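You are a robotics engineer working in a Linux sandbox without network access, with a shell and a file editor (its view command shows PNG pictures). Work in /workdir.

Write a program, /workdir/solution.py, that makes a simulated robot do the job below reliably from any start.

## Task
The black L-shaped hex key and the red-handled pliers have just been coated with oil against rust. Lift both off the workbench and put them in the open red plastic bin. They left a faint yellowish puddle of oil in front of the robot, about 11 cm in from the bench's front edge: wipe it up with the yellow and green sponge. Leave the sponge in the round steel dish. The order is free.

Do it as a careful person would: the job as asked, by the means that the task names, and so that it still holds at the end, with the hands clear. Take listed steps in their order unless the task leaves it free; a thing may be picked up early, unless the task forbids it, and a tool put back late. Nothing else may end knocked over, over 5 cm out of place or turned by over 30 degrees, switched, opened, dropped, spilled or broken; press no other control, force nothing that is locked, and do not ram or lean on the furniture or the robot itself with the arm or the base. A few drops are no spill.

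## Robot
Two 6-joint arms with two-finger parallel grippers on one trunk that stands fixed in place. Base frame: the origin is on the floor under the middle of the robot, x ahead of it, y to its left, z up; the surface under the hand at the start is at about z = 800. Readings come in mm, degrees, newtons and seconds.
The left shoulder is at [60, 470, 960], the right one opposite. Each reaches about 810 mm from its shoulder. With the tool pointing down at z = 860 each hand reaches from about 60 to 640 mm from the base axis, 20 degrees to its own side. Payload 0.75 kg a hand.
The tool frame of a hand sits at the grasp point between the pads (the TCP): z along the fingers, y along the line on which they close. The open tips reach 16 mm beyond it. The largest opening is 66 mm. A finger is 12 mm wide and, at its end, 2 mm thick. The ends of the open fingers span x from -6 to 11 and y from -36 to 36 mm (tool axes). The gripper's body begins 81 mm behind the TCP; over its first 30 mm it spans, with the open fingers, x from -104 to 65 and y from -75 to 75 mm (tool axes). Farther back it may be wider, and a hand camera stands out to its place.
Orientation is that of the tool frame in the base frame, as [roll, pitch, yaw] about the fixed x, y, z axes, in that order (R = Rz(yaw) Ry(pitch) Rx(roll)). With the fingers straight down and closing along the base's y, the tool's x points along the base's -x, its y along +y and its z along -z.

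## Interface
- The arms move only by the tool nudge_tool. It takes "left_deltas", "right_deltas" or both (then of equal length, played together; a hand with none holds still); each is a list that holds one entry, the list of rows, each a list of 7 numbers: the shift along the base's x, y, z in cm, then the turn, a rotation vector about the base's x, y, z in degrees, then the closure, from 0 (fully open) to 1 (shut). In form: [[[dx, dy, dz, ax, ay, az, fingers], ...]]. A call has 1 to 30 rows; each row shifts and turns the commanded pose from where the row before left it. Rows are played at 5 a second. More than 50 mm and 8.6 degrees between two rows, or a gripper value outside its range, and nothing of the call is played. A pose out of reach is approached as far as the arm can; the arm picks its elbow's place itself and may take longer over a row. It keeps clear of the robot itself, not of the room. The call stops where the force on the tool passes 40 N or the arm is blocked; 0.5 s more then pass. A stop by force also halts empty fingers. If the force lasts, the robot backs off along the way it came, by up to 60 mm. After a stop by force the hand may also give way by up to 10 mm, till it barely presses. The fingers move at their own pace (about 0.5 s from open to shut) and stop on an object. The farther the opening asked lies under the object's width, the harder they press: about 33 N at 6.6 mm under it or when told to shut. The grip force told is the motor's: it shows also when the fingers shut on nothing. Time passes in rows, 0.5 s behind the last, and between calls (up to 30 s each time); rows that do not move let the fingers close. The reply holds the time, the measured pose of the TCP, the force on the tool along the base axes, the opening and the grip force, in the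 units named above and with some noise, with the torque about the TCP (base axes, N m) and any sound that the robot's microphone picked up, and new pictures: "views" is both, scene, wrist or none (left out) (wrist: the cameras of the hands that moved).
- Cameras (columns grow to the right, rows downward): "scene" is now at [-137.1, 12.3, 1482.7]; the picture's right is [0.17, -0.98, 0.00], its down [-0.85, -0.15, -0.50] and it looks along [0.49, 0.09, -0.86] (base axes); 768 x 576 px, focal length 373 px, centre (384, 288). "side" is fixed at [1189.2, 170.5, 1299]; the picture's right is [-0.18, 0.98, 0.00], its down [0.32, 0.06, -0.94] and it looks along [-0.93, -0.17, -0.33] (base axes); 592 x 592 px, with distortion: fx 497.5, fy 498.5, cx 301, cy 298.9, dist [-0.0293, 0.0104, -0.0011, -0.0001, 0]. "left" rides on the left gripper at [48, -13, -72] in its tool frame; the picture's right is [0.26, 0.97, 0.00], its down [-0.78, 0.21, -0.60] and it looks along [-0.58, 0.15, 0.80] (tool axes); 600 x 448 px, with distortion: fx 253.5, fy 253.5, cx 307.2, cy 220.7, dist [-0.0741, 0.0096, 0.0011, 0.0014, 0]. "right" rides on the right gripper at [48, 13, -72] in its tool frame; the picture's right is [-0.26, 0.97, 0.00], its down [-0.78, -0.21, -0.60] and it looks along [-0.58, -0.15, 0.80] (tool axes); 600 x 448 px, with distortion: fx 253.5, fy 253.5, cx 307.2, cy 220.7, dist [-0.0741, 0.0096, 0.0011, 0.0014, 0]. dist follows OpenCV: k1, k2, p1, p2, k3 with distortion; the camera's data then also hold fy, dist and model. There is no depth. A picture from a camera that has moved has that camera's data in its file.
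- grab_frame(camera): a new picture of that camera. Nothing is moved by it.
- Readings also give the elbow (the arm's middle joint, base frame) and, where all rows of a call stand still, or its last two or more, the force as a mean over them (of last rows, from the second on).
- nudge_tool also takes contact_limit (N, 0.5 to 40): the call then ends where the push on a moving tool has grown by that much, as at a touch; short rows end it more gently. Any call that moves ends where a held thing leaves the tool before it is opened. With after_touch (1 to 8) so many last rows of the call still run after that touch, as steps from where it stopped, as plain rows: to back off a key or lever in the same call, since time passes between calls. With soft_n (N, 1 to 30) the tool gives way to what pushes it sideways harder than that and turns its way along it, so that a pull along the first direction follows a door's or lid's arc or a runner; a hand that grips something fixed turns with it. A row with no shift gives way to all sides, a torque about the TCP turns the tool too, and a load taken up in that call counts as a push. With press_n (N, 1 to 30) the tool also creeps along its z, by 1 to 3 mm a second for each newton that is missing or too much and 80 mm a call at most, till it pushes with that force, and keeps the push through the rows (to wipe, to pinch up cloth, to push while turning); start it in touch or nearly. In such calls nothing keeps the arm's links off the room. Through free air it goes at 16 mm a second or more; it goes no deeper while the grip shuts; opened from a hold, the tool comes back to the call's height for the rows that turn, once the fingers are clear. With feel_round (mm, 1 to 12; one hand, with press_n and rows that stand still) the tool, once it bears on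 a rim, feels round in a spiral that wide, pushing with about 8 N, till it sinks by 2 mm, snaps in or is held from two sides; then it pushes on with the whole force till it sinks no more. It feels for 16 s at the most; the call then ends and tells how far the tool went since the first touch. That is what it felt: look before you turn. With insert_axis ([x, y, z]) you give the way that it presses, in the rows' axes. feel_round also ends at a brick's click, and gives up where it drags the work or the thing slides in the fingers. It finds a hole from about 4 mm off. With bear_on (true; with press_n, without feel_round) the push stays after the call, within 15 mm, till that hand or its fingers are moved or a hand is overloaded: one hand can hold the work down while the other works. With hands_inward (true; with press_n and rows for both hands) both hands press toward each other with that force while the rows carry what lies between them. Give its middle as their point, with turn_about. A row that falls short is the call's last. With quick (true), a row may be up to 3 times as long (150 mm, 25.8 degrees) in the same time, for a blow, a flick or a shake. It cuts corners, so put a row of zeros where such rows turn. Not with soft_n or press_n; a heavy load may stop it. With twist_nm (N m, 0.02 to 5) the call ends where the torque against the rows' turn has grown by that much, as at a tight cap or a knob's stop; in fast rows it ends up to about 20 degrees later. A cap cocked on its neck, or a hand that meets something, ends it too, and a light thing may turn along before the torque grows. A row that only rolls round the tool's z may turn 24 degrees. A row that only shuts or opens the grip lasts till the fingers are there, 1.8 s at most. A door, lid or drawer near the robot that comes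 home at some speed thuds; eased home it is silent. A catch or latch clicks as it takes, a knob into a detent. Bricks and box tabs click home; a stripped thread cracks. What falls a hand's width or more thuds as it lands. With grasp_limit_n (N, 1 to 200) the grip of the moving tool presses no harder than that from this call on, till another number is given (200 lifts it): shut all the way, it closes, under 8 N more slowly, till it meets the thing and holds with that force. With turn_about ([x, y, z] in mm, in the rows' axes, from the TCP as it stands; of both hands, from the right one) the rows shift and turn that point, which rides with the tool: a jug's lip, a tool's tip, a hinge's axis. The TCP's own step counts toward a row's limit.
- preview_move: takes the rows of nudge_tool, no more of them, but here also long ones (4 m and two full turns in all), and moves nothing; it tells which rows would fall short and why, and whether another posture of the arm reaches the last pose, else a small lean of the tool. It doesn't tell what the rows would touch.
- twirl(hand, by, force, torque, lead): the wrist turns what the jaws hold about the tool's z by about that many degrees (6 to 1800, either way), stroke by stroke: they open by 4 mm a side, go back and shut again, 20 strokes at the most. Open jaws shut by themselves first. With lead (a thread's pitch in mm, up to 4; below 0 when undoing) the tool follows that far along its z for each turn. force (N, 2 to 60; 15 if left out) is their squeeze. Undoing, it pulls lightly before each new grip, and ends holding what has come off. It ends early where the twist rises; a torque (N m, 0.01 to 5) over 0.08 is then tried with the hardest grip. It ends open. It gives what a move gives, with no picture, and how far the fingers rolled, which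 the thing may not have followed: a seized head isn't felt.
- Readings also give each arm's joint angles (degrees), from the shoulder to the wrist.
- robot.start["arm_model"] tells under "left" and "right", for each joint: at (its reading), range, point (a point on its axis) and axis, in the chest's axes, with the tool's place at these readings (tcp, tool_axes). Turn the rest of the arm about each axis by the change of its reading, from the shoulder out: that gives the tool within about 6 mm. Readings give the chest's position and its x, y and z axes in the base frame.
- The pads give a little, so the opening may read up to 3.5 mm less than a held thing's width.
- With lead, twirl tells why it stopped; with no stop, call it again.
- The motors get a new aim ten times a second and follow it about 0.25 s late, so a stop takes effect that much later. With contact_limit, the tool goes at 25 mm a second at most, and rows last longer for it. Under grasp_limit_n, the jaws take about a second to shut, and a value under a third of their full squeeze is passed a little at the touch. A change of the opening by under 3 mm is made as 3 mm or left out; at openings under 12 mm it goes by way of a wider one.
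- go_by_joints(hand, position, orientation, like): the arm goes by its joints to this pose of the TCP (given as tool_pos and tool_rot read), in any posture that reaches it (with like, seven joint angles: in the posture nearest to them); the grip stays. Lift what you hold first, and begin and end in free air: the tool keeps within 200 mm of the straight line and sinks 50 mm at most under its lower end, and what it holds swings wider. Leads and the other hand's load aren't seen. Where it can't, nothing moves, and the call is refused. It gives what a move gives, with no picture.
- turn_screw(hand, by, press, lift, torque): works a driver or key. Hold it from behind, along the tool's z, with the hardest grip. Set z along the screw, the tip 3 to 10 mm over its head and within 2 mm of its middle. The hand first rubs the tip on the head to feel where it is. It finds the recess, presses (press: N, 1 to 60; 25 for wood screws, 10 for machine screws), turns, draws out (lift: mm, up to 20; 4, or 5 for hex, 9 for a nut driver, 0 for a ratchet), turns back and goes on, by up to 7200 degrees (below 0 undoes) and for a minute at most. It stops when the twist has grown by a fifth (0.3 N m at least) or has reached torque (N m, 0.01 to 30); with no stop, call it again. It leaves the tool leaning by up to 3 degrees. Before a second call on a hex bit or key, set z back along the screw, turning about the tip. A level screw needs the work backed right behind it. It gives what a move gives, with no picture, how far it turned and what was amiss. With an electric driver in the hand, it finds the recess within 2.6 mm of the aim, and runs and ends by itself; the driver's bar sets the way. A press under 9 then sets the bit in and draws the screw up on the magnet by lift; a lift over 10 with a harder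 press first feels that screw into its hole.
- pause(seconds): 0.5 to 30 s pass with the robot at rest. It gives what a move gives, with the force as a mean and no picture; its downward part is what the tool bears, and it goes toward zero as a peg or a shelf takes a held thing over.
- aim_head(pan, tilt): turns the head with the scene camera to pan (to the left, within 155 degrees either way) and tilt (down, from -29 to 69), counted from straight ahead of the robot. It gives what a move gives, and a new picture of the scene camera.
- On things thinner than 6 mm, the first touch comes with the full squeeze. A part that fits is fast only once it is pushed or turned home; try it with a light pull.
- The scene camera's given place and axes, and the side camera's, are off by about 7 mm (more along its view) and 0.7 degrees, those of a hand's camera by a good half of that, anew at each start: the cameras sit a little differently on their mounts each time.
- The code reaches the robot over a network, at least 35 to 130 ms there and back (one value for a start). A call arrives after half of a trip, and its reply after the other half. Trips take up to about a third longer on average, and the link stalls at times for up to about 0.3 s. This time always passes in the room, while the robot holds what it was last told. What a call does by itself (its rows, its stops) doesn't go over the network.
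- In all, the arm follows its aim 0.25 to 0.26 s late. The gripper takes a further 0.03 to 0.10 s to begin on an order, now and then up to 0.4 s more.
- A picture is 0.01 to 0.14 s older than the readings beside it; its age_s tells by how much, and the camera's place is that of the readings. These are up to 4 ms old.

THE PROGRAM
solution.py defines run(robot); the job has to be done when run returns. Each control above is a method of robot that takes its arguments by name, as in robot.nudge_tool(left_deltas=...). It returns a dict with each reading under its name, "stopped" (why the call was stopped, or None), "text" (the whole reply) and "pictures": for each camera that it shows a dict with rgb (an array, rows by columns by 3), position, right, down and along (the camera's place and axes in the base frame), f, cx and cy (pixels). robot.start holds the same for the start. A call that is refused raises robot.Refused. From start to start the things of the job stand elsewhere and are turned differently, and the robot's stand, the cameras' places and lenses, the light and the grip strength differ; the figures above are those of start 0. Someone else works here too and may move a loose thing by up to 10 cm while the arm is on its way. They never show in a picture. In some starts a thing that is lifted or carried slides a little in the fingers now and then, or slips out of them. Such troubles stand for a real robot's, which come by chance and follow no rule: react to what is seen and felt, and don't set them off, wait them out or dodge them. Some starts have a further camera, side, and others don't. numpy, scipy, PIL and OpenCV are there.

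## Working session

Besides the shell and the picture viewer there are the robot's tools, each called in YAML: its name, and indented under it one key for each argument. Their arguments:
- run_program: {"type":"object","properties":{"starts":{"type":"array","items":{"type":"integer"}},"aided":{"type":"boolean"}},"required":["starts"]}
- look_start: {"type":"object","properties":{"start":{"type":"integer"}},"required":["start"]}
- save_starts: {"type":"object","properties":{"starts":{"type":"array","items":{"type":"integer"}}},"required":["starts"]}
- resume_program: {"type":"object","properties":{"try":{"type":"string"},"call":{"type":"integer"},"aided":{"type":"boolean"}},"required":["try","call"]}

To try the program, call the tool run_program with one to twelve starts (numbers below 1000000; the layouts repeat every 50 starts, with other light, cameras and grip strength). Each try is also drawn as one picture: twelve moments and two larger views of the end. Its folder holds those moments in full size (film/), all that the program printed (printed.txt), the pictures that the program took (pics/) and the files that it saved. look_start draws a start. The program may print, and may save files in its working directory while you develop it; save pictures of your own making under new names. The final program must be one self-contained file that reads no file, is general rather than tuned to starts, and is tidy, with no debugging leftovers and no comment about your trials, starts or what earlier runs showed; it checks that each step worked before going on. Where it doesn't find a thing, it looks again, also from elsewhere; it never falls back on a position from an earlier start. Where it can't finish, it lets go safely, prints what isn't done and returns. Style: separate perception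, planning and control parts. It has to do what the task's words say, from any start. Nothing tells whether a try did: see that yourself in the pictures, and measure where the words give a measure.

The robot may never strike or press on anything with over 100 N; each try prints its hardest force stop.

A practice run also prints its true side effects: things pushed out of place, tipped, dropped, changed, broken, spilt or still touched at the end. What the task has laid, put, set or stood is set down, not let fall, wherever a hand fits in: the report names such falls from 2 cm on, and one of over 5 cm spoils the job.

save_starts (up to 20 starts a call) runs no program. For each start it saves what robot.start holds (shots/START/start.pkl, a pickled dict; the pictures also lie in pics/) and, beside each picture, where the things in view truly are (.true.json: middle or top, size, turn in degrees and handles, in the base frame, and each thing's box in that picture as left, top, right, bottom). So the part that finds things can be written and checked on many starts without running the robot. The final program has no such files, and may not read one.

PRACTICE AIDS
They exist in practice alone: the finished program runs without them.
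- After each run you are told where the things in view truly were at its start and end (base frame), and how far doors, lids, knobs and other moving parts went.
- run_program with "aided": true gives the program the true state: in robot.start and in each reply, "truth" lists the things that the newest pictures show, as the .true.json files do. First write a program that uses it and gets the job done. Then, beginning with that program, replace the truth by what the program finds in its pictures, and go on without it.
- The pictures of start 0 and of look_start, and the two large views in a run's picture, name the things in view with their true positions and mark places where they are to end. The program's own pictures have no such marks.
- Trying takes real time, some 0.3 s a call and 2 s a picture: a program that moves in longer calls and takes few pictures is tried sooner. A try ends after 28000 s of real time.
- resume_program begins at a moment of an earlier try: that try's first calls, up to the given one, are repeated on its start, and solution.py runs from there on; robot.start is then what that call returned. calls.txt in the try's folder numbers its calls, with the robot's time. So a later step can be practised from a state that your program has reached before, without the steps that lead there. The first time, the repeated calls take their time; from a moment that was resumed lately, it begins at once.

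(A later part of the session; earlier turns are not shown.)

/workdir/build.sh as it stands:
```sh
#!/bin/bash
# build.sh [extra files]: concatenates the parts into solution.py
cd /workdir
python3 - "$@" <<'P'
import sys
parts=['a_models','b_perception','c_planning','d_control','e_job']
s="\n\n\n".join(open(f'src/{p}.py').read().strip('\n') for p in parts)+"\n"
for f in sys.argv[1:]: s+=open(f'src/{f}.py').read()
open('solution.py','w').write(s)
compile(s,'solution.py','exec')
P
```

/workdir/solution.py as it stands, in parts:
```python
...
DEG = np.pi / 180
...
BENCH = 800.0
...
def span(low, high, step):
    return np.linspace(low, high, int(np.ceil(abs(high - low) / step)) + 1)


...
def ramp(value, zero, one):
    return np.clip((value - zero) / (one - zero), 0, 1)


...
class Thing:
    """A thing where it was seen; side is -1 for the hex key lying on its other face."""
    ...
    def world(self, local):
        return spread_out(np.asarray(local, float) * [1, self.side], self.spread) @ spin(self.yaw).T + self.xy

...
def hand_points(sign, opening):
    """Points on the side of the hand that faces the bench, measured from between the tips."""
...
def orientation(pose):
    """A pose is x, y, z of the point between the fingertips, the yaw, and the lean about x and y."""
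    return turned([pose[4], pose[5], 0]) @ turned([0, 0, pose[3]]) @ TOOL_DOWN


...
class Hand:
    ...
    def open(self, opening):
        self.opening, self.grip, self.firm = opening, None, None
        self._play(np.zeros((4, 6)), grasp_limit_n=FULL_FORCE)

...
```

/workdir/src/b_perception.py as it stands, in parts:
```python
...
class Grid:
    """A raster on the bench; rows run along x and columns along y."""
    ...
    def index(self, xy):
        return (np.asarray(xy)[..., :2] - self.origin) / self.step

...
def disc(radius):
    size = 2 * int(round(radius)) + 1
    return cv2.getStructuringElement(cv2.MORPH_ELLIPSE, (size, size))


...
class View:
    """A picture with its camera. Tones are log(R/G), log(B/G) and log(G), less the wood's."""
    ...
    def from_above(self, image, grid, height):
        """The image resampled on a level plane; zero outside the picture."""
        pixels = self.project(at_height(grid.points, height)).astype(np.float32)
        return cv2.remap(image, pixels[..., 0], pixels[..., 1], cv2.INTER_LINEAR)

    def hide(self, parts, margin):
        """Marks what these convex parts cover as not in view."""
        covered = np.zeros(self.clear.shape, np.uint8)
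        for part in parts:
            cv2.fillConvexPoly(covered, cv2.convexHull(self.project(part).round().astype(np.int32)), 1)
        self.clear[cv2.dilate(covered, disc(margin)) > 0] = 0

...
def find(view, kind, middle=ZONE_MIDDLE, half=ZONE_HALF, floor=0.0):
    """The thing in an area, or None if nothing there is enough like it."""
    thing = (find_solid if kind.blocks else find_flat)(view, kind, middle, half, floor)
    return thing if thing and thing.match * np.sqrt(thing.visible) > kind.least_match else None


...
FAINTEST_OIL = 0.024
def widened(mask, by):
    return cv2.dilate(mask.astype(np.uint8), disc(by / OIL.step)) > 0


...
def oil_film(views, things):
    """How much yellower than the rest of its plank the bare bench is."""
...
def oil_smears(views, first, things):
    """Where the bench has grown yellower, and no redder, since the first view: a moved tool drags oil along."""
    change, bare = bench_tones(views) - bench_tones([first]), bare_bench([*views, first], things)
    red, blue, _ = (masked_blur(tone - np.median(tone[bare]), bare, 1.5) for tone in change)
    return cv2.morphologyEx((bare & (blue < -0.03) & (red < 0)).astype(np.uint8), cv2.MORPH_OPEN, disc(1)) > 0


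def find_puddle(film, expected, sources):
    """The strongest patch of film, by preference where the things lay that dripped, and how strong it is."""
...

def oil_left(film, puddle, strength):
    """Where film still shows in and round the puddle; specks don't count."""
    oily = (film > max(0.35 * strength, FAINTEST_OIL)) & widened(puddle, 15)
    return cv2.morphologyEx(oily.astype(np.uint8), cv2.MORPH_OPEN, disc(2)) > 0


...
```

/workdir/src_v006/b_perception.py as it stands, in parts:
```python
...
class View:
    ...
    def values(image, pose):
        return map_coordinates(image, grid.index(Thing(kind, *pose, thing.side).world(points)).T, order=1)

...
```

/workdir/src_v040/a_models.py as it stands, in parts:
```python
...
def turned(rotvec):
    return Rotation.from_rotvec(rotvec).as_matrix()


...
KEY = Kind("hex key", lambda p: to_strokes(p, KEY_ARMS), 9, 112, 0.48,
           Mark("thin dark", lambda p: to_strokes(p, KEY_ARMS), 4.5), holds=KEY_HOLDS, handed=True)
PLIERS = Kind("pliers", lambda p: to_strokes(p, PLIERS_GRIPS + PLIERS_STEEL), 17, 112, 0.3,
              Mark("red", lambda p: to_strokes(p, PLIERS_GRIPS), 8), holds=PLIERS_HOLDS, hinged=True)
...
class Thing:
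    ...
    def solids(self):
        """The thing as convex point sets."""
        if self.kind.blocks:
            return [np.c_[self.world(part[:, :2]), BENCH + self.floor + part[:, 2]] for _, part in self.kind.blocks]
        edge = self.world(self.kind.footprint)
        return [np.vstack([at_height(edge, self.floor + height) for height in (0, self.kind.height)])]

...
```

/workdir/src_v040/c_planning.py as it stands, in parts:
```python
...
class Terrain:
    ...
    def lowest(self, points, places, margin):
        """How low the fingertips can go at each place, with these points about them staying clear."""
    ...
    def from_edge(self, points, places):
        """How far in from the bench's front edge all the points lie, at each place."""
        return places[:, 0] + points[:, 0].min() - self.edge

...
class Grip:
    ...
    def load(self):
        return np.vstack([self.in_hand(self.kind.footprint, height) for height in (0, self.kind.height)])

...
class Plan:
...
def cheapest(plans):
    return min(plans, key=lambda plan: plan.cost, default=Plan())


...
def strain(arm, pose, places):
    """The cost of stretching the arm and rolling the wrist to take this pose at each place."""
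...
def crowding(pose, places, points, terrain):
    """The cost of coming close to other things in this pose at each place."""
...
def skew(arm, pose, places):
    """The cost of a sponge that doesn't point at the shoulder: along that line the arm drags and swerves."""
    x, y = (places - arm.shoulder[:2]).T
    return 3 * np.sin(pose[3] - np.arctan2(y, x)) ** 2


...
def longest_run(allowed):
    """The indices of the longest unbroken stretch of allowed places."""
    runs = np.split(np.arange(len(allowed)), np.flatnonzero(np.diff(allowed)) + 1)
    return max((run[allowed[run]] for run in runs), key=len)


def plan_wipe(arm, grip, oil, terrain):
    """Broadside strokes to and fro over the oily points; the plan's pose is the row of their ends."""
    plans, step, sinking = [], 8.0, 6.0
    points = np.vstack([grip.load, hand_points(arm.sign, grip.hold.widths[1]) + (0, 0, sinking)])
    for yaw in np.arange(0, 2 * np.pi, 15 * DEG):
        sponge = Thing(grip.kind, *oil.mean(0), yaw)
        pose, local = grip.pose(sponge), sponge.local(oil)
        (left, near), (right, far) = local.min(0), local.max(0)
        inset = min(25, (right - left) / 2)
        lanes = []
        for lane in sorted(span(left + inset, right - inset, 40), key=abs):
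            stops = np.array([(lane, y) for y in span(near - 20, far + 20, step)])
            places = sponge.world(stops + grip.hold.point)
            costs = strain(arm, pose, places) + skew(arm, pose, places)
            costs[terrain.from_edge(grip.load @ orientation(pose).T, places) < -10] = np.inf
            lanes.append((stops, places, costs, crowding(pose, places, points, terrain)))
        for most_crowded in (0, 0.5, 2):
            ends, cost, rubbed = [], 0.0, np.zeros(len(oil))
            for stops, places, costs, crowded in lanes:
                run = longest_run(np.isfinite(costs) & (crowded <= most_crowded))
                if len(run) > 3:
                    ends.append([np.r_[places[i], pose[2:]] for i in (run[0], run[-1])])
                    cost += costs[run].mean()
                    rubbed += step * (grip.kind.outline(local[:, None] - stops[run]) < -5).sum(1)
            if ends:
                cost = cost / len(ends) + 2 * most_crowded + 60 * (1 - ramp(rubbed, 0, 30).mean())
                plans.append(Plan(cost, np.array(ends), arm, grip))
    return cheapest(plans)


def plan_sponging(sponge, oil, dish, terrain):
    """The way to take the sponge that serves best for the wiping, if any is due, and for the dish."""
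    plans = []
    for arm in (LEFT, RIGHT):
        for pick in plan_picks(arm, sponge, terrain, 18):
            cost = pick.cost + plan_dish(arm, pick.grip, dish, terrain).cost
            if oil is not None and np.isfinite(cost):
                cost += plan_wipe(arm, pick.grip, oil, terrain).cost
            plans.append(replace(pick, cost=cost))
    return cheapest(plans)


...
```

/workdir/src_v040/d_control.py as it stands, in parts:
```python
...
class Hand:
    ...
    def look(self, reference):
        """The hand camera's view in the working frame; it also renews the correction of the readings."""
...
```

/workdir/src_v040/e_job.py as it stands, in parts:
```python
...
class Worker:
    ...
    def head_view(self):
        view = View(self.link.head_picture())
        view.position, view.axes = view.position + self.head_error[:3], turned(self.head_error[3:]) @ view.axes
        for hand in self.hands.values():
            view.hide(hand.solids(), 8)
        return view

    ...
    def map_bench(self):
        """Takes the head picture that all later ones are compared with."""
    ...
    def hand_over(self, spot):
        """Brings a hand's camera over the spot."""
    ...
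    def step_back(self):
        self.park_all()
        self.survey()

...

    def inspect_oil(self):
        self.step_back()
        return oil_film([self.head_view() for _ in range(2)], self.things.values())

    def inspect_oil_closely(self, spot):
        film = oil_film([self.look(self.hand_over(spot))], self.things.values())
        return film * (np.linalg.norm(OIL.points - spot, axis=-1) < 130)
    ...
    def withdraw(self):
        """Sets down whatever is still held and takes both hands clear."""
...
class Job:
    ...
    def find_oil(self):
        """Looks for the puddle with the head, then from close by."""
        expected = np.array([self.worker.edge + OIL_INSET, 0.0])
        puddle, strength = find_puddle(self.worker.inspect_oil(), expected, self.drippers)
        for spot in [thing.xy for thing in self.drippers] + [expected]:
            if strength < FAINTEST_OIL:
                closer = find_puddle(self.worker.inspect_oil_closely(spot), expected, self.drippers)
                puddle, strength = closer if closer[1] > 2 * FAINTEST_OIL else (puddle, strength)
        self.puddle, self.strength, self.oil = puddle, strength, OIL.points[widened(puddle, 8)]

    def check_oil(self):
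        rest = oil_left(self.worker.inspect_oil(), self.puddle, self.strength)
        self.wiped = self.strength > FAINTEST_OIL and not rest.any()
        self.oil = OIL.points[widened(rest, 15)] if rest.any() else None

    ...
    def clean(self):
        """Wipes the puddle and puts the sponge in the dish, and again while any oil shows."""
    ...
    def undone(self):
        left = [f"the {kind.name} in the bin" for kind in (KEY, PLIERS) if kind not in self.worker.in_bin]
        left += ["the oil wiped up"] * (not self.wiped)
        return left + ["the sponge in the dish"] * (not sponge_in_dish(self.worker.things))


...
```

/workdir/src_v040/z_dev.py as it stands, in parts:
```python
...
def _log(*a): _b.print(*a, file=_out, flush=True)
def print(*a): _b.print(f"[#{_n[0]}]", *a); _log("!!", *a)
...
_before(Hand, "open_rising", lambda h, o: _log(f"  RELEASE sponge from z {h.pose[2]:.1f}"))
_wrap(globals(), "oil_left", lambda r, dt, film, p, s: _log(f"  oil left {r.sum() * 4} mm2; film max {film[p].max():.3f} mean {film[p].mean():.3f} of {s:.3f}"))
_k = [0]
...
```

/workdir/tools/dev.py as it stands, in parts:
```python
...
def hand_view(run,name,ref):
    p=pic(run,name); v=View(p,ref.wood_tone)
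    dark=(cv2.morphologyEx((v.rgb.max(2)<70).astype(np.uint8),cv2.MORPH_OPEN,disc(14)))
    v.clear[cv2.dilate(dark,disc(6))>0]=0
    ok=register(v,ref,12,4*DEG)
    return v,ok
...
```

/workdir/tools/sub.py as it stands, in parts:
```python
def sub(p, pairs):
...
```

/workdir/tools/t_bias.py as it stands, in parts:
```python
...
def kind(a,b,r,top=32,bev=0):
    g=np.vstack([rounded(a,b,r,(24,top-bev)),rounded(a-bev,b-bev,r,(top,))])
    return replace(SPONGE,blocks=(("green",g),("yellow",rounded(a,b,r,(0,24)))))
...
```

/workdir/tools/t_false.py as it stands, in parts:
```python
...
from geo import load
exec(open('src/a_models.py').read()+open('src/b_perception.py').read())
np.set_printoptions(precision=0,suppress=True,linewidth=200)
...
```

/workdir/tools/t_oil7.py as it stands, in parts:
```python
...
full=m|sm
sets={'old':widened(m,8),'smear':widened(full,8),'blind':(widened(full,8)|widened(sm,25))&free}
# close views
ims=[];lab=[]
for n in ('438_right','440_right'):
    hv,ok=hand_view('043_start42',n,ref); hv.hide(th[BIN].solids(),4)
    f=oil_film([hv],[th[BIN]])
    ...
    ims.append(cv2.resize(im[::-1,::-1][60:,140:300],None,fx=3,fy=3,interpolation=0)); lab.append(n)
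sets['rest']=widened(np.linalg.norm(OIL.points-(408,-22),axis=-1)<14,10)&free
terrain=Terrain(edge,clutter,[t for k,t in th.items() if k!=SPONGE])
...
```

View /workdir/view/m.png

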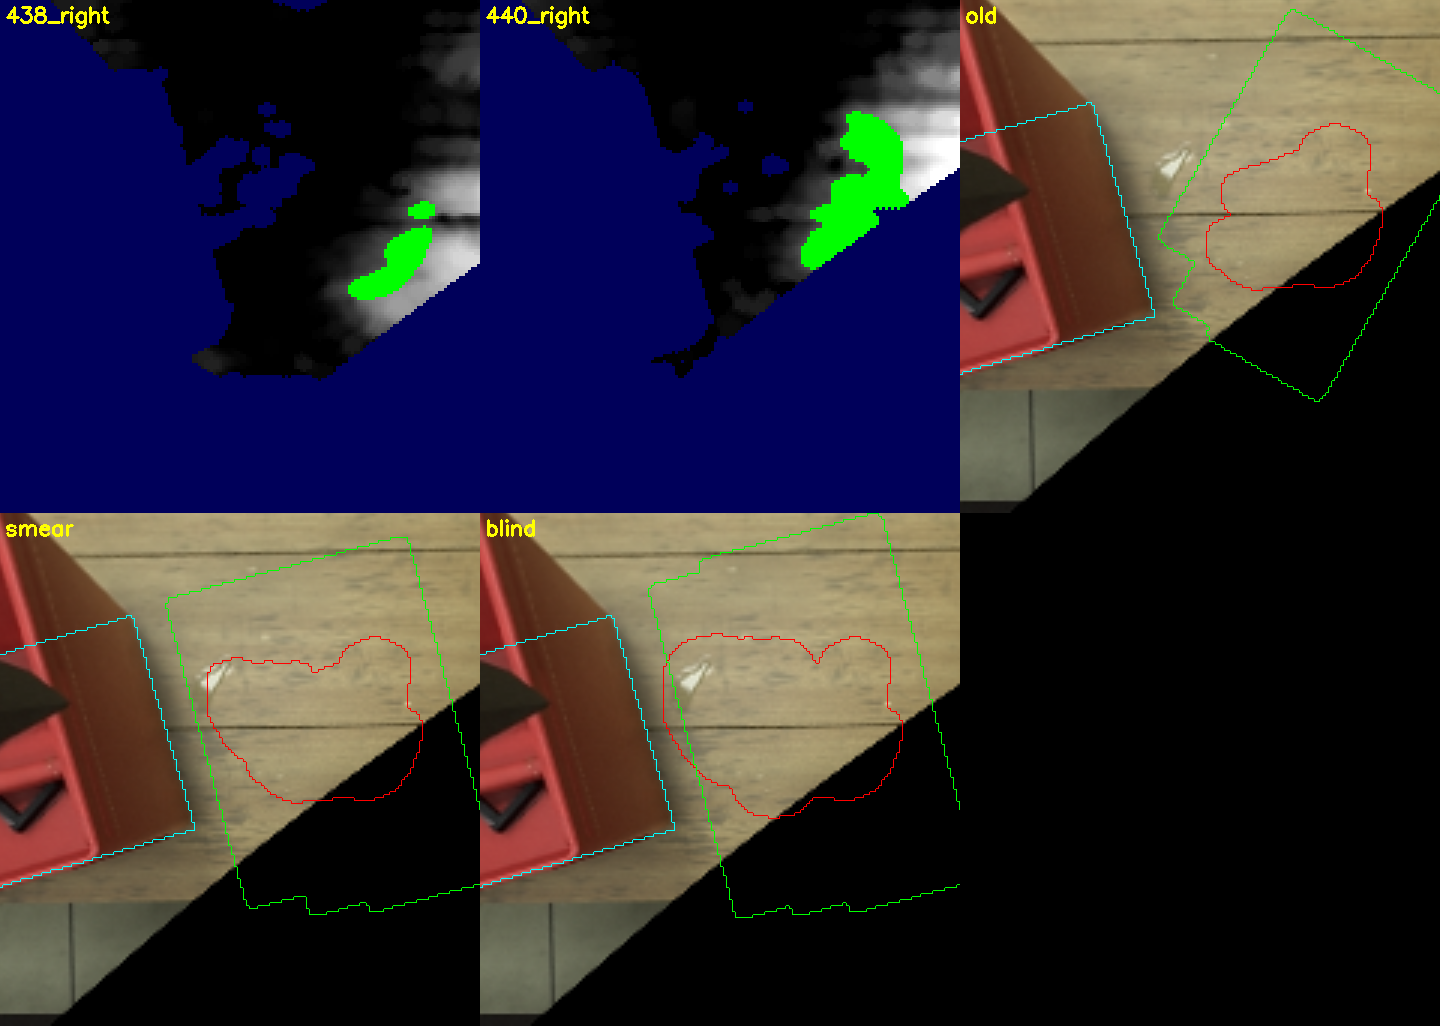

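```bash
cd /workdir; cat > /tmp/ed.py <<'P'
import sys,re
sys.path.insert(0,'tools')
from sub import sub
sub('src/b_perception.py',[
('''    """Where the bench has grown yellower, and no redder, since the first view: a moved tool drags oil along."""
''','''    """Where the bench has grown yellower, and no redder, since the first view, and where that may go on unseen.

    A tool that is shoved through the puddle drags oil along, too thinly to show in one picture."""
'''),
('''    return cv2.morphologyEx((bare & (blue < -0.03) & (red < 0)).astype(np.uint8), cv2.MORPH_OPEN, disc(1)) > 0
''','''    seen = cv2.morphologyEx((bare & (blue < -0.03) & (red < 0)).astype(np.uint8), cv2.MORPH_OPEN, disc(2)) > 0
    return seen | (widened(seen, 20) & ~bare)
'''),
('''def oil_left(film, puddle, strength):
    """Where film still shows in and round the puddle; specks don't count."""
    oily = (film > max(0.35 * strength, FAINTEST_OIL)) & widened(puddle, 15)
''','''def oil_left(film, smears, puddle, strength):
    """Where oil still shows in and round the puddle; specks don't count."""
    oily = (smears | (film > max(0.35 * strength, FAINTEST_OIL))) & widened(puddle, 15)
''')])
s=open('src/c_planning.py').read()
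a=s.index('def plan_wipe('); b=s.index('def plan_sponging(')
s=s[:a]+'''def plan_strokes(arm, grip, oil, yaw, terrain):
    """Broadside strokes of the sponge at one yaw, in lanes side by side; the plan's pose is the row of their ends."""
    plans, step, sinking = [], 8.0, 6.0
    points = np.vstack([grip.load, hand_points(arm.sign, grip.hold.widths[1]) + (0, 0, sinking)])
    sponge = Thing(grip.kind, *oil.mean(0), yaw)
    pose, local = grip.pose(sponge), sponge.local(oil)
    (left, near), (right, far) = local.min(0), local.max(0)
    inset = min(25, (right - left) / 2)
    usual, spare = sorted(span(left + inset, right - inset, 40), key=abs), [left + 42, right - 42]
    lanes = []
    for lane in usual + spare:
        stops = np.array([(lane, y) for y in span(near - 20, far + 20, step)])
        places = sponge.world(stops + grip.hold.point)
        costs = strain(arm, pose, places) + skew(arm, pose, places)
        costs[terrain.from_edge(grip.load @ orientation(pose).T, places) < -10] = np.inf
        rubs = step * (grip.kind.outline(local[::3, None] - stops) < -5)
        lanes.append((places, costs, crowding(pose, places, points, terrain), rubs))
    for most_crowded in (0, 0.5, 2):
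        ends, cost, rubbed, missed = [], 0.0, 0.0, 1.0
        for number, (places, costs, crowded, rubs) in enumerate(lanes):
            run = longest_run(np.isfinite(costs) & (crowded <= most_crowded))
            more = rubbed + rubs[:, run].sum(1)
            fewer = 1 - ramp(more, 0, 30).mean()
            if len(run) > 3 and (number < len(usual) or fewer < missed - 0.02):
                ends.append([np.r_[places[i], pose[2:]] for i in (run[0], run[-1])])
                cost, rubbed, missed = cost + costs[run].mean(), more, fewer
        if ends:
            plans.append(Plan(cost / len(ends) + 2 * most_crowded + 60 * missed, np.array(ends), arm, grip))
    return cheapest(plans)


def plan_wipe(arm, grip, oil, terrain):
    """The best strokes over those of the oily points that a sponge can get at."""
    oil = oil[terrain.lowest(np.zeros((1, 3)), oil, 14) <= BENCH]
    return cheapest(plan_strokes(arm, grip, oil, yaw, terrain) for yaw in np.arange(0, 2 * np.pi, 15 * DEG) if len(oil))


'''+s[b:]
open('src/c_planning.py','w').write(s)
sub('src/e_job.py',[
('''    def inspect_oil(self):
        self.step_back()
        return oil_film([self.head_view() for _ in range(2)], self.things.values())
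''','''    def inspect_oil(self):
        """The film of oil and the smears, as the head camera shows them."""
        self.step_back()
        views, things = [self.head_view() for _ in range(2)], self.things.values()
        return oil_film(views, things), oil_smears(views, self.reference, things)
'''),
('''        puddle, strength = find_puddle(self.worker.inspect_oil(), expected, self.drippers)
''','''        film, smears = self.worker.inspect_oil()
        puddle, strength = find_puddle(film, expected, self.drippers)
'''),
('''        self.puddle, self.strength, self.oil =''','''        puddle |= smears & widened(puddle, 100)
        self.puddle, self.strength, self.oil ='''),
('oil_left(self.worker.inspect_oil(),','oil_left(*self.worker.inspect_oil(),')])
sub('src/z_dev.py',[('lambda r, dt, film, p, s: _log(f"  oil left','lambda r, dt, film, sm, p, s: _log(f"  smears {sm.sum() * 4} oil left')])
P
python /tmp/ed.py; ./build.sh; awk 'length > 120' solution.py
python - <<'P'
s=open('/workdir/tools/t_oil7.py').read()
a=s.index('# close views'); b=s.index("sets['rest']")
s=s[:a]+"ims=[];lab=[]\nhv,ok=hand_view('043_start42','440_right',ref)\n"+s[b:]
s=s.replace(",'blind':(widened(full,8)|widened(sm,25))&free","")
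s=s.replace("<14,10)&free","<8,15)")
open('/workdir/tools/t_oil7.py','w').write(s)
P
python tools/t_oil7.py
```

```text
old right pick 2.2 (0, 0) 180.0 -16.0 wipe 0.9 434.99999999999994 4.5
smear right pick 8.0 (0, 0) 180.0 -8.0 wipe 7.3 465.0 7.2
rest right pick 9.0 (0, 0) 180.0 -16.0 wipe 7.7 465.0 1.0
```

View /workdir/view/m.png

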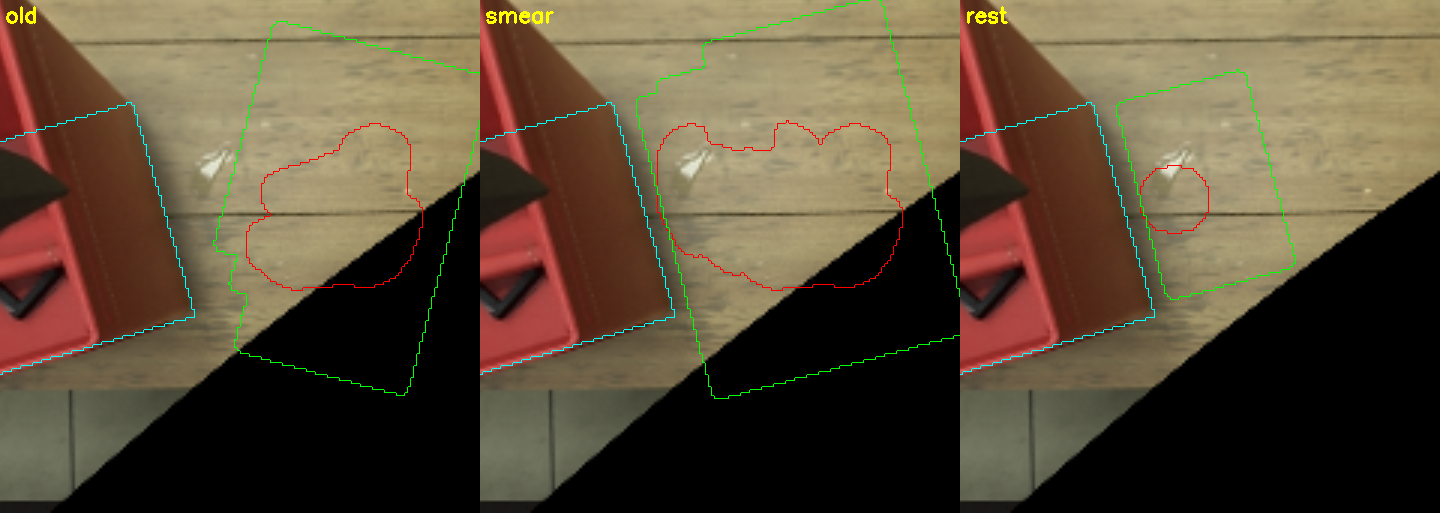

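```bash
cd /workdir; ./build.sh z_dev
```

```text
(no output)
```

run_program:
  starts: [42,40,253]

```text
start 42: the program ran to its end; ended at 543 s after 390 calls; force stops 1, the hardest at 40 N; side effects: pliers was let fall 3 cm into its place; picture: runs/044_start42/film.png
truly, at the start (base frame, mm): hex key middle [545.0, 52.0, 805.0], turned -62.0 degrees; parts bin middle [356.0, 114.0, 862.0], turned -164.0 degrees; pliers middle [451.0, -138.0, 808.0], turned 0.0 degrees; sponge middle [428.0, -228.0, 816.0]; steel parts dish middle [460.0, -407.0, 821.0], turned 69.0 degrees; new pump inlet nut middle [661.0, -157.0, 937.0], turned to -0.0 degrees (shut 0.0, open 360.0)
truly, at the end (base frame, mm): hex key middle [351.0, 111.0, 809.0], turned 137.0 degrees; parts bin middle [356.0, 113.0, 862.0], turned -164.0 degrees; pliers middle [357.0, 138.0, 817.0], turned 109.0 degrees; sponge middle [458.0, -409.0, 830.0]; steel parts dish middle [460.0, -407.0, 821.0], turned 69.0 degrees; right washer wheel middle [685.0, 387.0, 953.0], turned to 0.0 degrees (shut 0.0, open 360.0)
truly, parts that move: new pump inlet nut turns from 0 (shut) to 360 (open) degrees: -0 at the start, -0 to -0 on the way, -0 at the end; right washer wheel turns from 0 (shut) to 360 (open) degrees: 0 at the start, 0 to 0 on the way, 0 at the end; oil filler neck slides from 0 (shut) to 0 (open) mm: -0 at the start, -0 to -0 on the way, -0 at the end; new pump soap barb slides from 0 (shut) to 0 (open) mm: 0 at the start, 0 to 0 on the way, 0 at the end
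[#390] Done.

start 40: the program ran to its end; ended at 444 s after 343 calls; force stops 0; side effects: none; picture: runs/044_start40/film.png
truly, at the start (base frame, mm): hex key middle [423.0, -35.0, 805.0], turned 15.0 degrees; parts bin middle [319.0, 215.0, 862.0], turned 129.0 degrees; pliers middle [401.0, -138.0, 808.0], turned 0.0 degrees; sponge middle [292.0, -331.0, 816.0]; steel parts dish middle [467.0, -396.0, 821.0], turned 85.0 degrees; right washer wheel middle [636.0, 386.0, 953.0], turned to 0.0 degrees (shut 0.0, open 360.0); hose coupler middle [693.0, 646.0, 1169.0], turned -135.0 degrees; dipstick middle [768.0, 436.0, 1101.0], turned -124.0 degrees; fuel tank middle [770.0, 528.0, 1192.0], slid to -0.0 (shut 0.0, open 0.0); oil filler neck middle [780.0, 439.0, 1090.0], slid to -0.0 (shut 0.0, open 0.0); fuel cap middle [768.0, 525.0, 1272.0], turned -135.0 degrees; new pump inlet nut middle [611.0, -157.0, 937.0], turned to -0.0 degrees (shut 0.0, open 360.0); engine switch middle [813.0, 400.0, 1220.0], turned to 0.0 degrees (shut 0.0, open 90.0); pump bolt middle [596.0, 688.0, 806.0], turned -138.0 degrees; socket middle [678.0, 620.0, 817.0], turned -126.0 degrees
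truly, at the end (base frame, mm): hex key middle [318.0, 226.0, 809.0], turned 69.0 degrees; parts bin middle [318.0, 213.0, 862.0], turned 129.0 degrees; pliers middle [313.0, 197.0, 820.0], turned 37.0 degrees; sponge middle [465.0, -383.0, 830.0]; steel parts dish middle [467.0, -396.0, 821.0], turned 85.0 degrees; right washer wheel middle [636.0, 386.0, 953.0], turned to 0.0 degrees (shut 0.0, open 360.0); new pump inlet nut middle [611.0, -157.0, 937.0], turned to -0.0 degrees (shut 0.0, open 360.0)
truly, parts that move: right washer wheel turns from 0 (shut) to 360 (open) degrees: 0 at the start, 0 to 0 on the way, 0 at the end; fuel tank slides from 0 (shut) to 0 (open) mm: -0 at the start, -0 to -0 on the way, -0 at the end; oil filler neck slides from 0 (shut) to 0 (open) mm: -0 at the start, -0 to -0 on the way, -0 at the end; new pump inlet nut turns from 0 (shut) to 360 (open) degrees: -0 at the start, -0 to -0 on the way, -0 at the end; engine switch turns from 0 (shut) to 90 (open) degrees: 0 at the start, 0 to 0 on the way, 0 at the end; new pump soap barb slides from 0 (shut) to 0 (open) mm: 0 at the start, 0 to 0 on the way, 0 at the end
[#343] Done.

start 253: the program ran to its end; ended at 441 s after 321 calls; force stops 0; side effects: pliers was let fall 3 cm into its place; picture: runs/044_start253/film.png
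truly, at the start (base frame, mm): hex key middle [547.0, -36.0, 805.0], turned 121.0 degrees; parts bin middle [372.0, 80.0, 862.0], turned 1.0 degrees; pliers middle [451.0, -138.0, 808.0], turned 0.0 degrees; sponge middle [400.0, -342.0, 816.0]; steel parts dish middle [540.0, -300.0, 821.0], turned -90.0 degrees; new pump inlet nut middle [661.0, -157.0, 937.0], turned to -0.0 degrees (shut 0.0, open 360.0)
truly, at the end (base frame, mm): hex key middle [361.0, 137.0, 809.0], turned 9.0 degrees; parts bin middle [373.0, 86.0, 862.0], turned 1.0 degrees; pliers middle [396.0, 63.0, 815.0], turned 68.0 degrees; sponge middle [543.0, -311.0, 830.0]; steel parts dish middle [540.0, -300.0, 821.0], turned -90.0 degrees; right washer wheel middle [685.0, 387.0, 953.0], turned to 0.0 degrees (shut 0.0, open 360.0)
truly, parts that move: new pump inlet nut turns from 0 (shut) to 360 (open) degrees: -0 at the start, -0 to -0 on the way, -0 at the end; right washer wheel turns from 0 (shut) to 360 (open) degrees: 0 at the start, 0 to 0 on the way, 0 at the end; new pump soap barb slides from 0 (shut) to 0 (open) mm: 0 at the start, 0 to 0 on the way, 0 at the end
[#96] Looking again: a close look showed the pliers elsewhere.
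[#321] Done.
```

```bash
cd /workdir; python tools/oilcheck.py 044_start42 044_start40 044_start253; grep -h "WIPE\|puddle\|oil left" runs/044_*/log.txt | cut -c1-260; grep -n grab_frame runs/042_start42/calls.txt | sed -n 14,22p; cat > src/z_smear.py <<'P'


def run(robot):
    import json
    from PIL import Image
    job = Job(robot)
    w = job.worker
    w.in_bin = {KEY, PLIERS}
    w.map_bench()
    p = json.load(open("/workdir/runs/042_start42/pics/009_scene.json"))
    p["rgb"] = np.array(Image.open("/workdir/runs/042_start42/pics/009_scene.png").convert("RGB"))
    first = View(p)
    first.position, first.axes = first.position + w.head_error[:3], turned(w.head_error[3:]) @ first.axes
    for hand in w.hands.values():
        first.hide(hand.solids(), 8)
    job.drippers = [find(first, PLIERS)]
    for thing in [*w.things.values(), *job.drippers]:
        first.hide(thing.solids(), 3)
    w.reference = first
    job.clean()
    print(job.undone())
    view = w.look(w.hand_over(np.array((400.0, -30.0))))
    cv2.imwrite("top.png", view.from_above(view.rgb, Grid((400, -40), (120, 140), 0.4), 0)[::-1, ::-1, ::-1])
    w.withdraw()
P
./build.sh z_dev z_smear
```

```text
  puddle [ 371.5 -112.5] area 4516 strength 0.044
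WIPE right cost 7.2 [ 310. -108.  809.] [450.   8.  -0.] [[[310.0, -108.0], [464.0, -108.0]], [[310.0, -137.0], [464.0, -137.0]], [[310.0, -96.0], [464.0, -96.0]]]
  smears 0 oil left 0 mm2; film max 0.004 mean -0.005 of 0.044
  puddle [ 332.  -111.8] area 5804 strength 0.115
WIPE right cost 0.1 [280.4 -59.4 809. ] [405.   0.   0.] [[[280.0, -59.0], [391.0, -170.0]], [[261.0, -79.0], [371.0, -189.0]], [[300.0, -40.0], [410.0, -150.0]]]
  smears 0 oil left 0 mm2; film max 0.015 mean -0.000 of 0.115
  puddle [ 384.4 -110.5] area 6380 strength 0.090
WIPE right cost 0.5 [ 463.3 -153.1  809. ] [60.  13.9 -8. ] [[[463.0, -153.0], [349.0, -87.0]], [[447.0, -181.0], [306.0, -100.0]], [[480.0, -125.0], [393.0, -75.0]], [[471.0, -140.0], [371.0, -82.0]]]
  smears 0 oil left 0 mm2; film max 0.014 mean -0.000 of 0.090
224:224 315.6 s grab_frame
239:239 335.1 s grab_frame
240:240 336.2 s grab_frame
241:241 336.4 s grab_frame
243:243 345.9 s grab_frame
276:276 389.0 s grab_frame
283:283 395.9 s grab_frame
353:353 503.3 s grab_frame
363:363 513.4 s grab_frame
```

View /workdir/view/m.png

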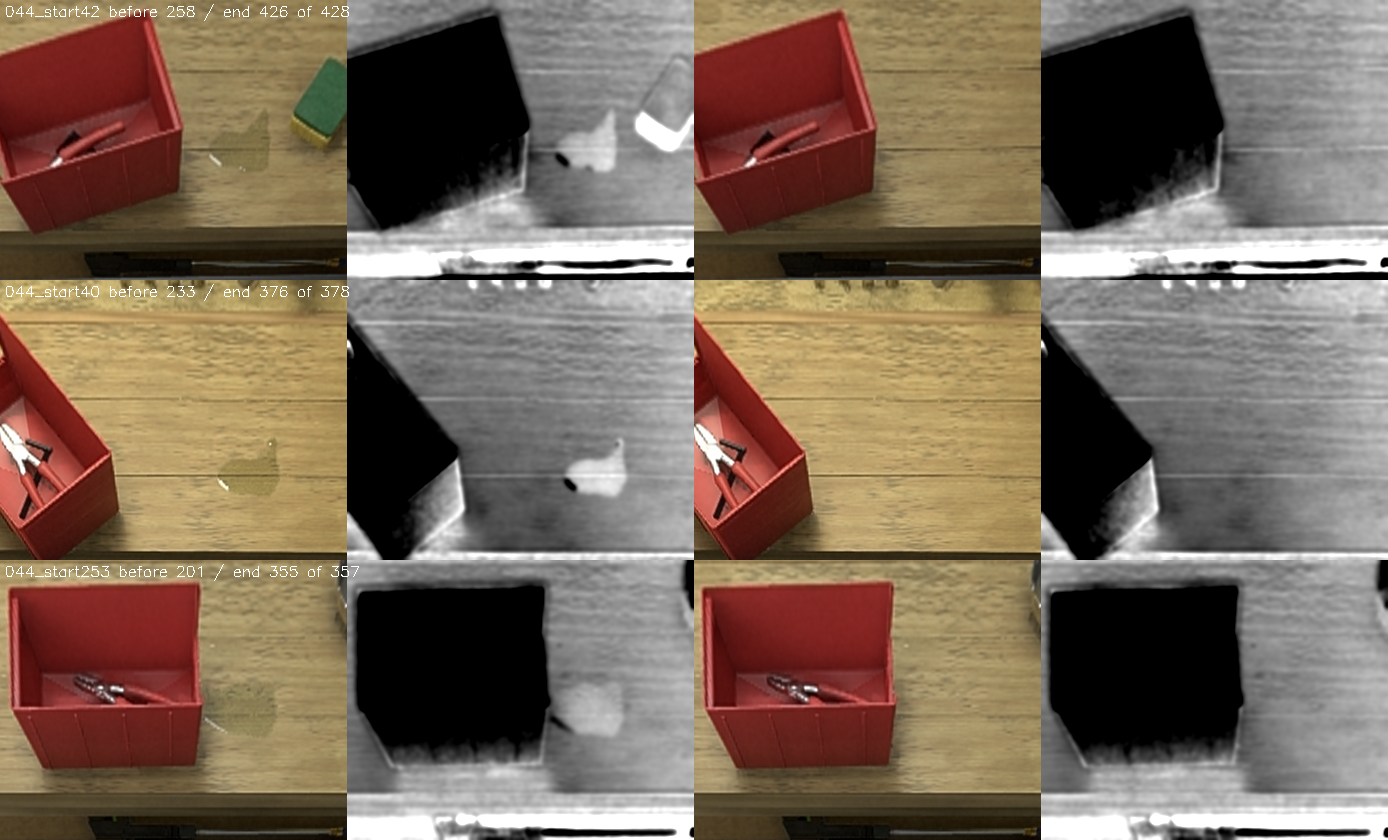

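resume_program:
  try: "042_start42"
  call: 238

```text
start 42: the program ran to its end; ended at 588 s after 168 calls; force stops 1, the hardest at 40 N; side effects: parts bin was pushed out of place; picture: runs/045_start42/film.png
truly, at the start (base frame, mm): hex key middle [545.0, 52.0, 805.0], turned -62.0 degrees; parts bin middle [356.0, 114.0, 862.0], turned -164.0 degrees; pliers middle [451.0, -138.0, 808.0], turned 0.0 degrees; sponge middle [428.0, -228.0, 816.0]; steel parts dish middle [460.0, -407.0, 821.0], turned 69.0 degrees; new pump inlet nut middle [661.0, -157.0, 937.0], turned to -0.0 degrees (shut 0.0, open 360.0)
truly, at the end (base frame, mm): hex key middle [316.0, 98.0, 809.0], turned -124.0 degrees; parts bin middle [307.0, 109.0, 862.0], turned 114.0 degrees; pliers middle [312.0, 97.0, 817.0], turned 27.0 degrees; sponge middle [464.0, -418.0, 830.0]; steel parts dish middle [460.0, -407.0, 821.0], turned 69.0 degrees; right washer wheel middle [685.0, 387.0, 953.0], turned to 0.0 degrees (shut 0.0, open 360.0)
truly, parts that move: new pump inlet nut turns from 0 (shut) to 360 (open) degrees: -0 at the start, -0 to -0 on the way, -0 at the end; right washer wheel turns from 0 (shut) to 360 (open) degrees: 0 at the start, 0 to 0 on the way, 0 at the end; oil filler neck slides from 0 (shut) to 0 (open) mm: -0 at the start, -0 to -0 on the way, -0 at the end; new pump soap barb slides from 0 (shut) to 0 (open) mm: 0 at the start, 0 to 0 on the way, 0 at the end
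[#135] Looking again: something on the bench has moved.
[#165] []
```

```bash
cd /workdir; grep -n "WIPE\|TAKE\|PUT\|STOP\|!!\|puddle\|oil left" runs/045_start42/log.txt | cut -c1-330; awk '/^WIPE/{f=1} f' runs/045_start42/log.txt | cut -c1-220 | head -150 | awk 'NR<=40'
```

```text
12:  puddle [ 379.2 -108. ] area 5924 strength 0.048
13:TAKE right sponge at (0, 0) turn 180 lean -8 roll 0 open 66 cost 7.9 [ 430.6 -225.1  809. ] [327.3  -4.3  -6.7]
73:WIPE right cost 7.2 [303.6 -91.8 809. ] [465.    7.7   2.1] [[[304.0, -92.0], [469.0, -47.0]], [[312.0, -124.0], [478.0, -80.0]], [[321.0, -157.0], [487.0, -112.0]], [[299.0, -76.0], [458.0, -33.0]]]
202:    #101 t492 right 2 rows [-25.   -0.1  -0. ] {'press_n': 2, 'insert_axis': [0, 0, -1]} -> w 38.6 g 7.4 F [-6.5, -8.2, 2.2] STOP stopped in row 2 (right hand): the force on the tool passed its limit at 40 N (the readings are from after the 
251:PUT right sponge cost 0.5 [ 461.8 -404.1  823. ] [375.    2.1  -7.7]
273:!! Looking again: something on the bench has moved.
274:PUT right sponge cost 0.5 [ 461.8 -404.1  823. ] [375.    2.1  -7.7]
338:  smears 0 oil left 0 mm2; film max 0.020 mean -0.003 of 0.048
339:!! []
WIPE right cost 7.2 [303.6 -91.8 809. ] [465.    7.7   2.1] [[[304.0, -92.0], [469.0, -47.0]], [[312.0, -124.0], [478.0, -80.0]], [[321.0, -157.0], [487.0, -112.0]], [[299.0, -76.0], [458.0, -33.0]]]
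    #38 t389 right 2 rows [ 0.  0. 12.]  -> w 49.7 g 4.4 F [0.3, -0.3, -9.5]  
      goal [ 430.4 -223.7  836.3] [-34.7  -4.3  -6.7] err [-0.1 -0.7 -0.7] [-0.2 -0.3 -0. ]
    #39 t390 right 2 rows [ 0.1  0.6 12. ]  -> w 49.7 g 4.9 F [-0.5, -1.0, -9.1]  
      goal [ 430.4 -223.7  847.6] [-34.7  -4.3  -6.7] err [-0.4 -0.5  0.1] [ 0.   0.1 -0.3]
    #40 t391 right 1 rows [0.5 0.5 7. ]  -> w 49.7 g 4.0 F [-0.8, 0.4, -8.8]  
      goal [ 430.4 -223.7  854.7] [-34.7  -4.3  -6.7] err [-1.1  0.5  0.6] [0.5 0.  0.2]
    #41 t392 right 1 rows [ 1.  -0.5  7. ]  -> w 49.7 g 4.5 F [0.3, -0.2, -8.5]  
      goal [ 430.4 -223.7  862.3] [-34.7  -4.3  -6.7] err [ 0.4  0.7 -0.1] [ 0.1 -0.1  0. ]
    #42 t398 right 28 rows [-128.9  134.1   -0.5]  -> w 49.7 g 4.9 F [-5.1, -9.2, 0.2]  
      goal [303.6 -91.8 861.7] [105.    7.7   2.1] err [ 4.6 -1.3 14.8] [-0.9 -0.8  3.1]
  track bin(356.5,119.8,105.6,1 m0.93 v1.00) -> bin(355.7,119.8,105.7,1 m0.94 v0.95)
  track dish(461.8,-404.1,-3.4,1 m0.76 v1.00) -> dish(461.8,-404.1,-3.4,1 m0.76 v1.00)
  survey #43 moved=False 
    #44 t400 right 1 rows [0. 0. 0.] {'views': 'wrist'} -> w 49.7 g 4.6 F [-4.8, -8.8, 0.0]  
  look right ok=False shift [2.8 3.5 1. ] twist [-0.2  0.1  2.5] pose [308.2 -92.7 876.6] [104.2   7.    5.2] offs [array([6.4, 2.9, 0.8])]
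    #45 t401 right 2 rows [ -5.5   0.8 -15. ]  -> w 49.7 g 5.1 F [4.1, 4.0, 3.9]  
      goal [303.6 -91.8 861.6] [105.    7.7   2.1] err [0.6 3.  0.3] [0.4 0.  0.4]
    #46 t402 right 2 rows [-0.7 -3.  -8. ]  -> w 49.7 g 4.9 F [3.1, 2.9, 4.3]  
      goal [303.6 -91.8 853.9] [105.    7.7   2.1] err [-0.3  1.1  1.8] [-0.1  0.1 -0.3]
    #47 t403 right 2 rows [ 0.4 -1.1 -8. ]  -> w 49.7 g 5.2 F [-0.3, 0.3, 5.3]  
      goal [303.6 -91.8 847.7] [105.    7.7   2.1] err [-1.3  0.6  2.1] [ 0.4  0.  -0.1]
    #48 t404 right 2 rows [ 1.4 -0.6 -8. ]  -> w 49.7 g 4.7 F [-0.2, 2.6, 5.3]  
      goal [303.6 -91.8 841.8] [105.    7.7   2.1] err [ 0.5 -0.2  0.5] [ 0.  -0.   0.1]
    #49 t405 right 2 rows [-0.5  0.2 -6.3]  -> w 49.7 g 5.2 F [1.6, 1.6, 6.1]  
      goal [303.6 -91.8 836. ] [105.    7.7   2.1] err [ 0.7 -0.4 -0.6] [-0.4  0.3 -0.2]
  track bin(356.5,119.8,105.6,1 m0.93 v1.00) -> bin(355.8,119.5,105.7,1 m0.94 v0.93)
  track dish(461.8,-404.1,-3.4,1 m0.76 v1.00) -> dish(461.8,-404.1,-3.4,1 m0.76 v1.00)
  survey #50 moved=False 
    #51 t407 right 2 rows [-0.7  0.5 -8. ]  -> w 49.7 g 4.9 F [-2.7, -3.8, 3.2]  
      goal [303.6 -91.8 827.4] [105.    7.7   2.1] err [ 0.2 -1.2 -0.4] [-0.3 -0.2  0. ]
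    #52 t408 right 2 rows [-0.2  1.2 -8. ]  -> w 49.7 g 4.9 F [2.0, 1.7, 6.2]  
      goal [303.6 -91.8 819. ] [105.    7.7   2.1] err [0.5 0.  0.9] [ 0.2  0.3 -0.2]
    #53 t409 right 2 rows [-0.4  0.1 -8. ]  -> w 49.7 g 4.4 F [-1.4, -2.9, 4.2]  
      goal [303.6 -91.8 811.9] [105.    7.7   2.1] err [-1.1 -1.1  0.2] [ 0.1 -0.2  0.1]
    #54 t410 right 2 rows [ 1.1  1.1 -6.1]  -> w 49.7 g 5.3 F [0.5, 1.2, 8.5]  
      goal [303.6 -91.8 806. ] [105.    7.7   2.1] err [-0.2  0.7  1.6] [ 0.3  0.3 -0.2]
    #55 t413 right 12 rows [166.2  43.8  -0. ] {'press_n': 2, 'insert_axis': [0, 0, -1]} -> w 49.9 g 5.2 F [-20.1, -15.0, 6.4]  
      goal [469.5 -47.3 807.6] [105.    7.7   2.1] err [-7.8  5.2 -1.7] [-0.   0.5  0.5]
    #56 t414 right 1 rows [ 7.7 -5.1 -0. ] {'press_n': 2, 'insert_axis': [0, 0, -1]} -> w 49.7 g 5.5 F [-20.4, -14.1, 6.2]  
```

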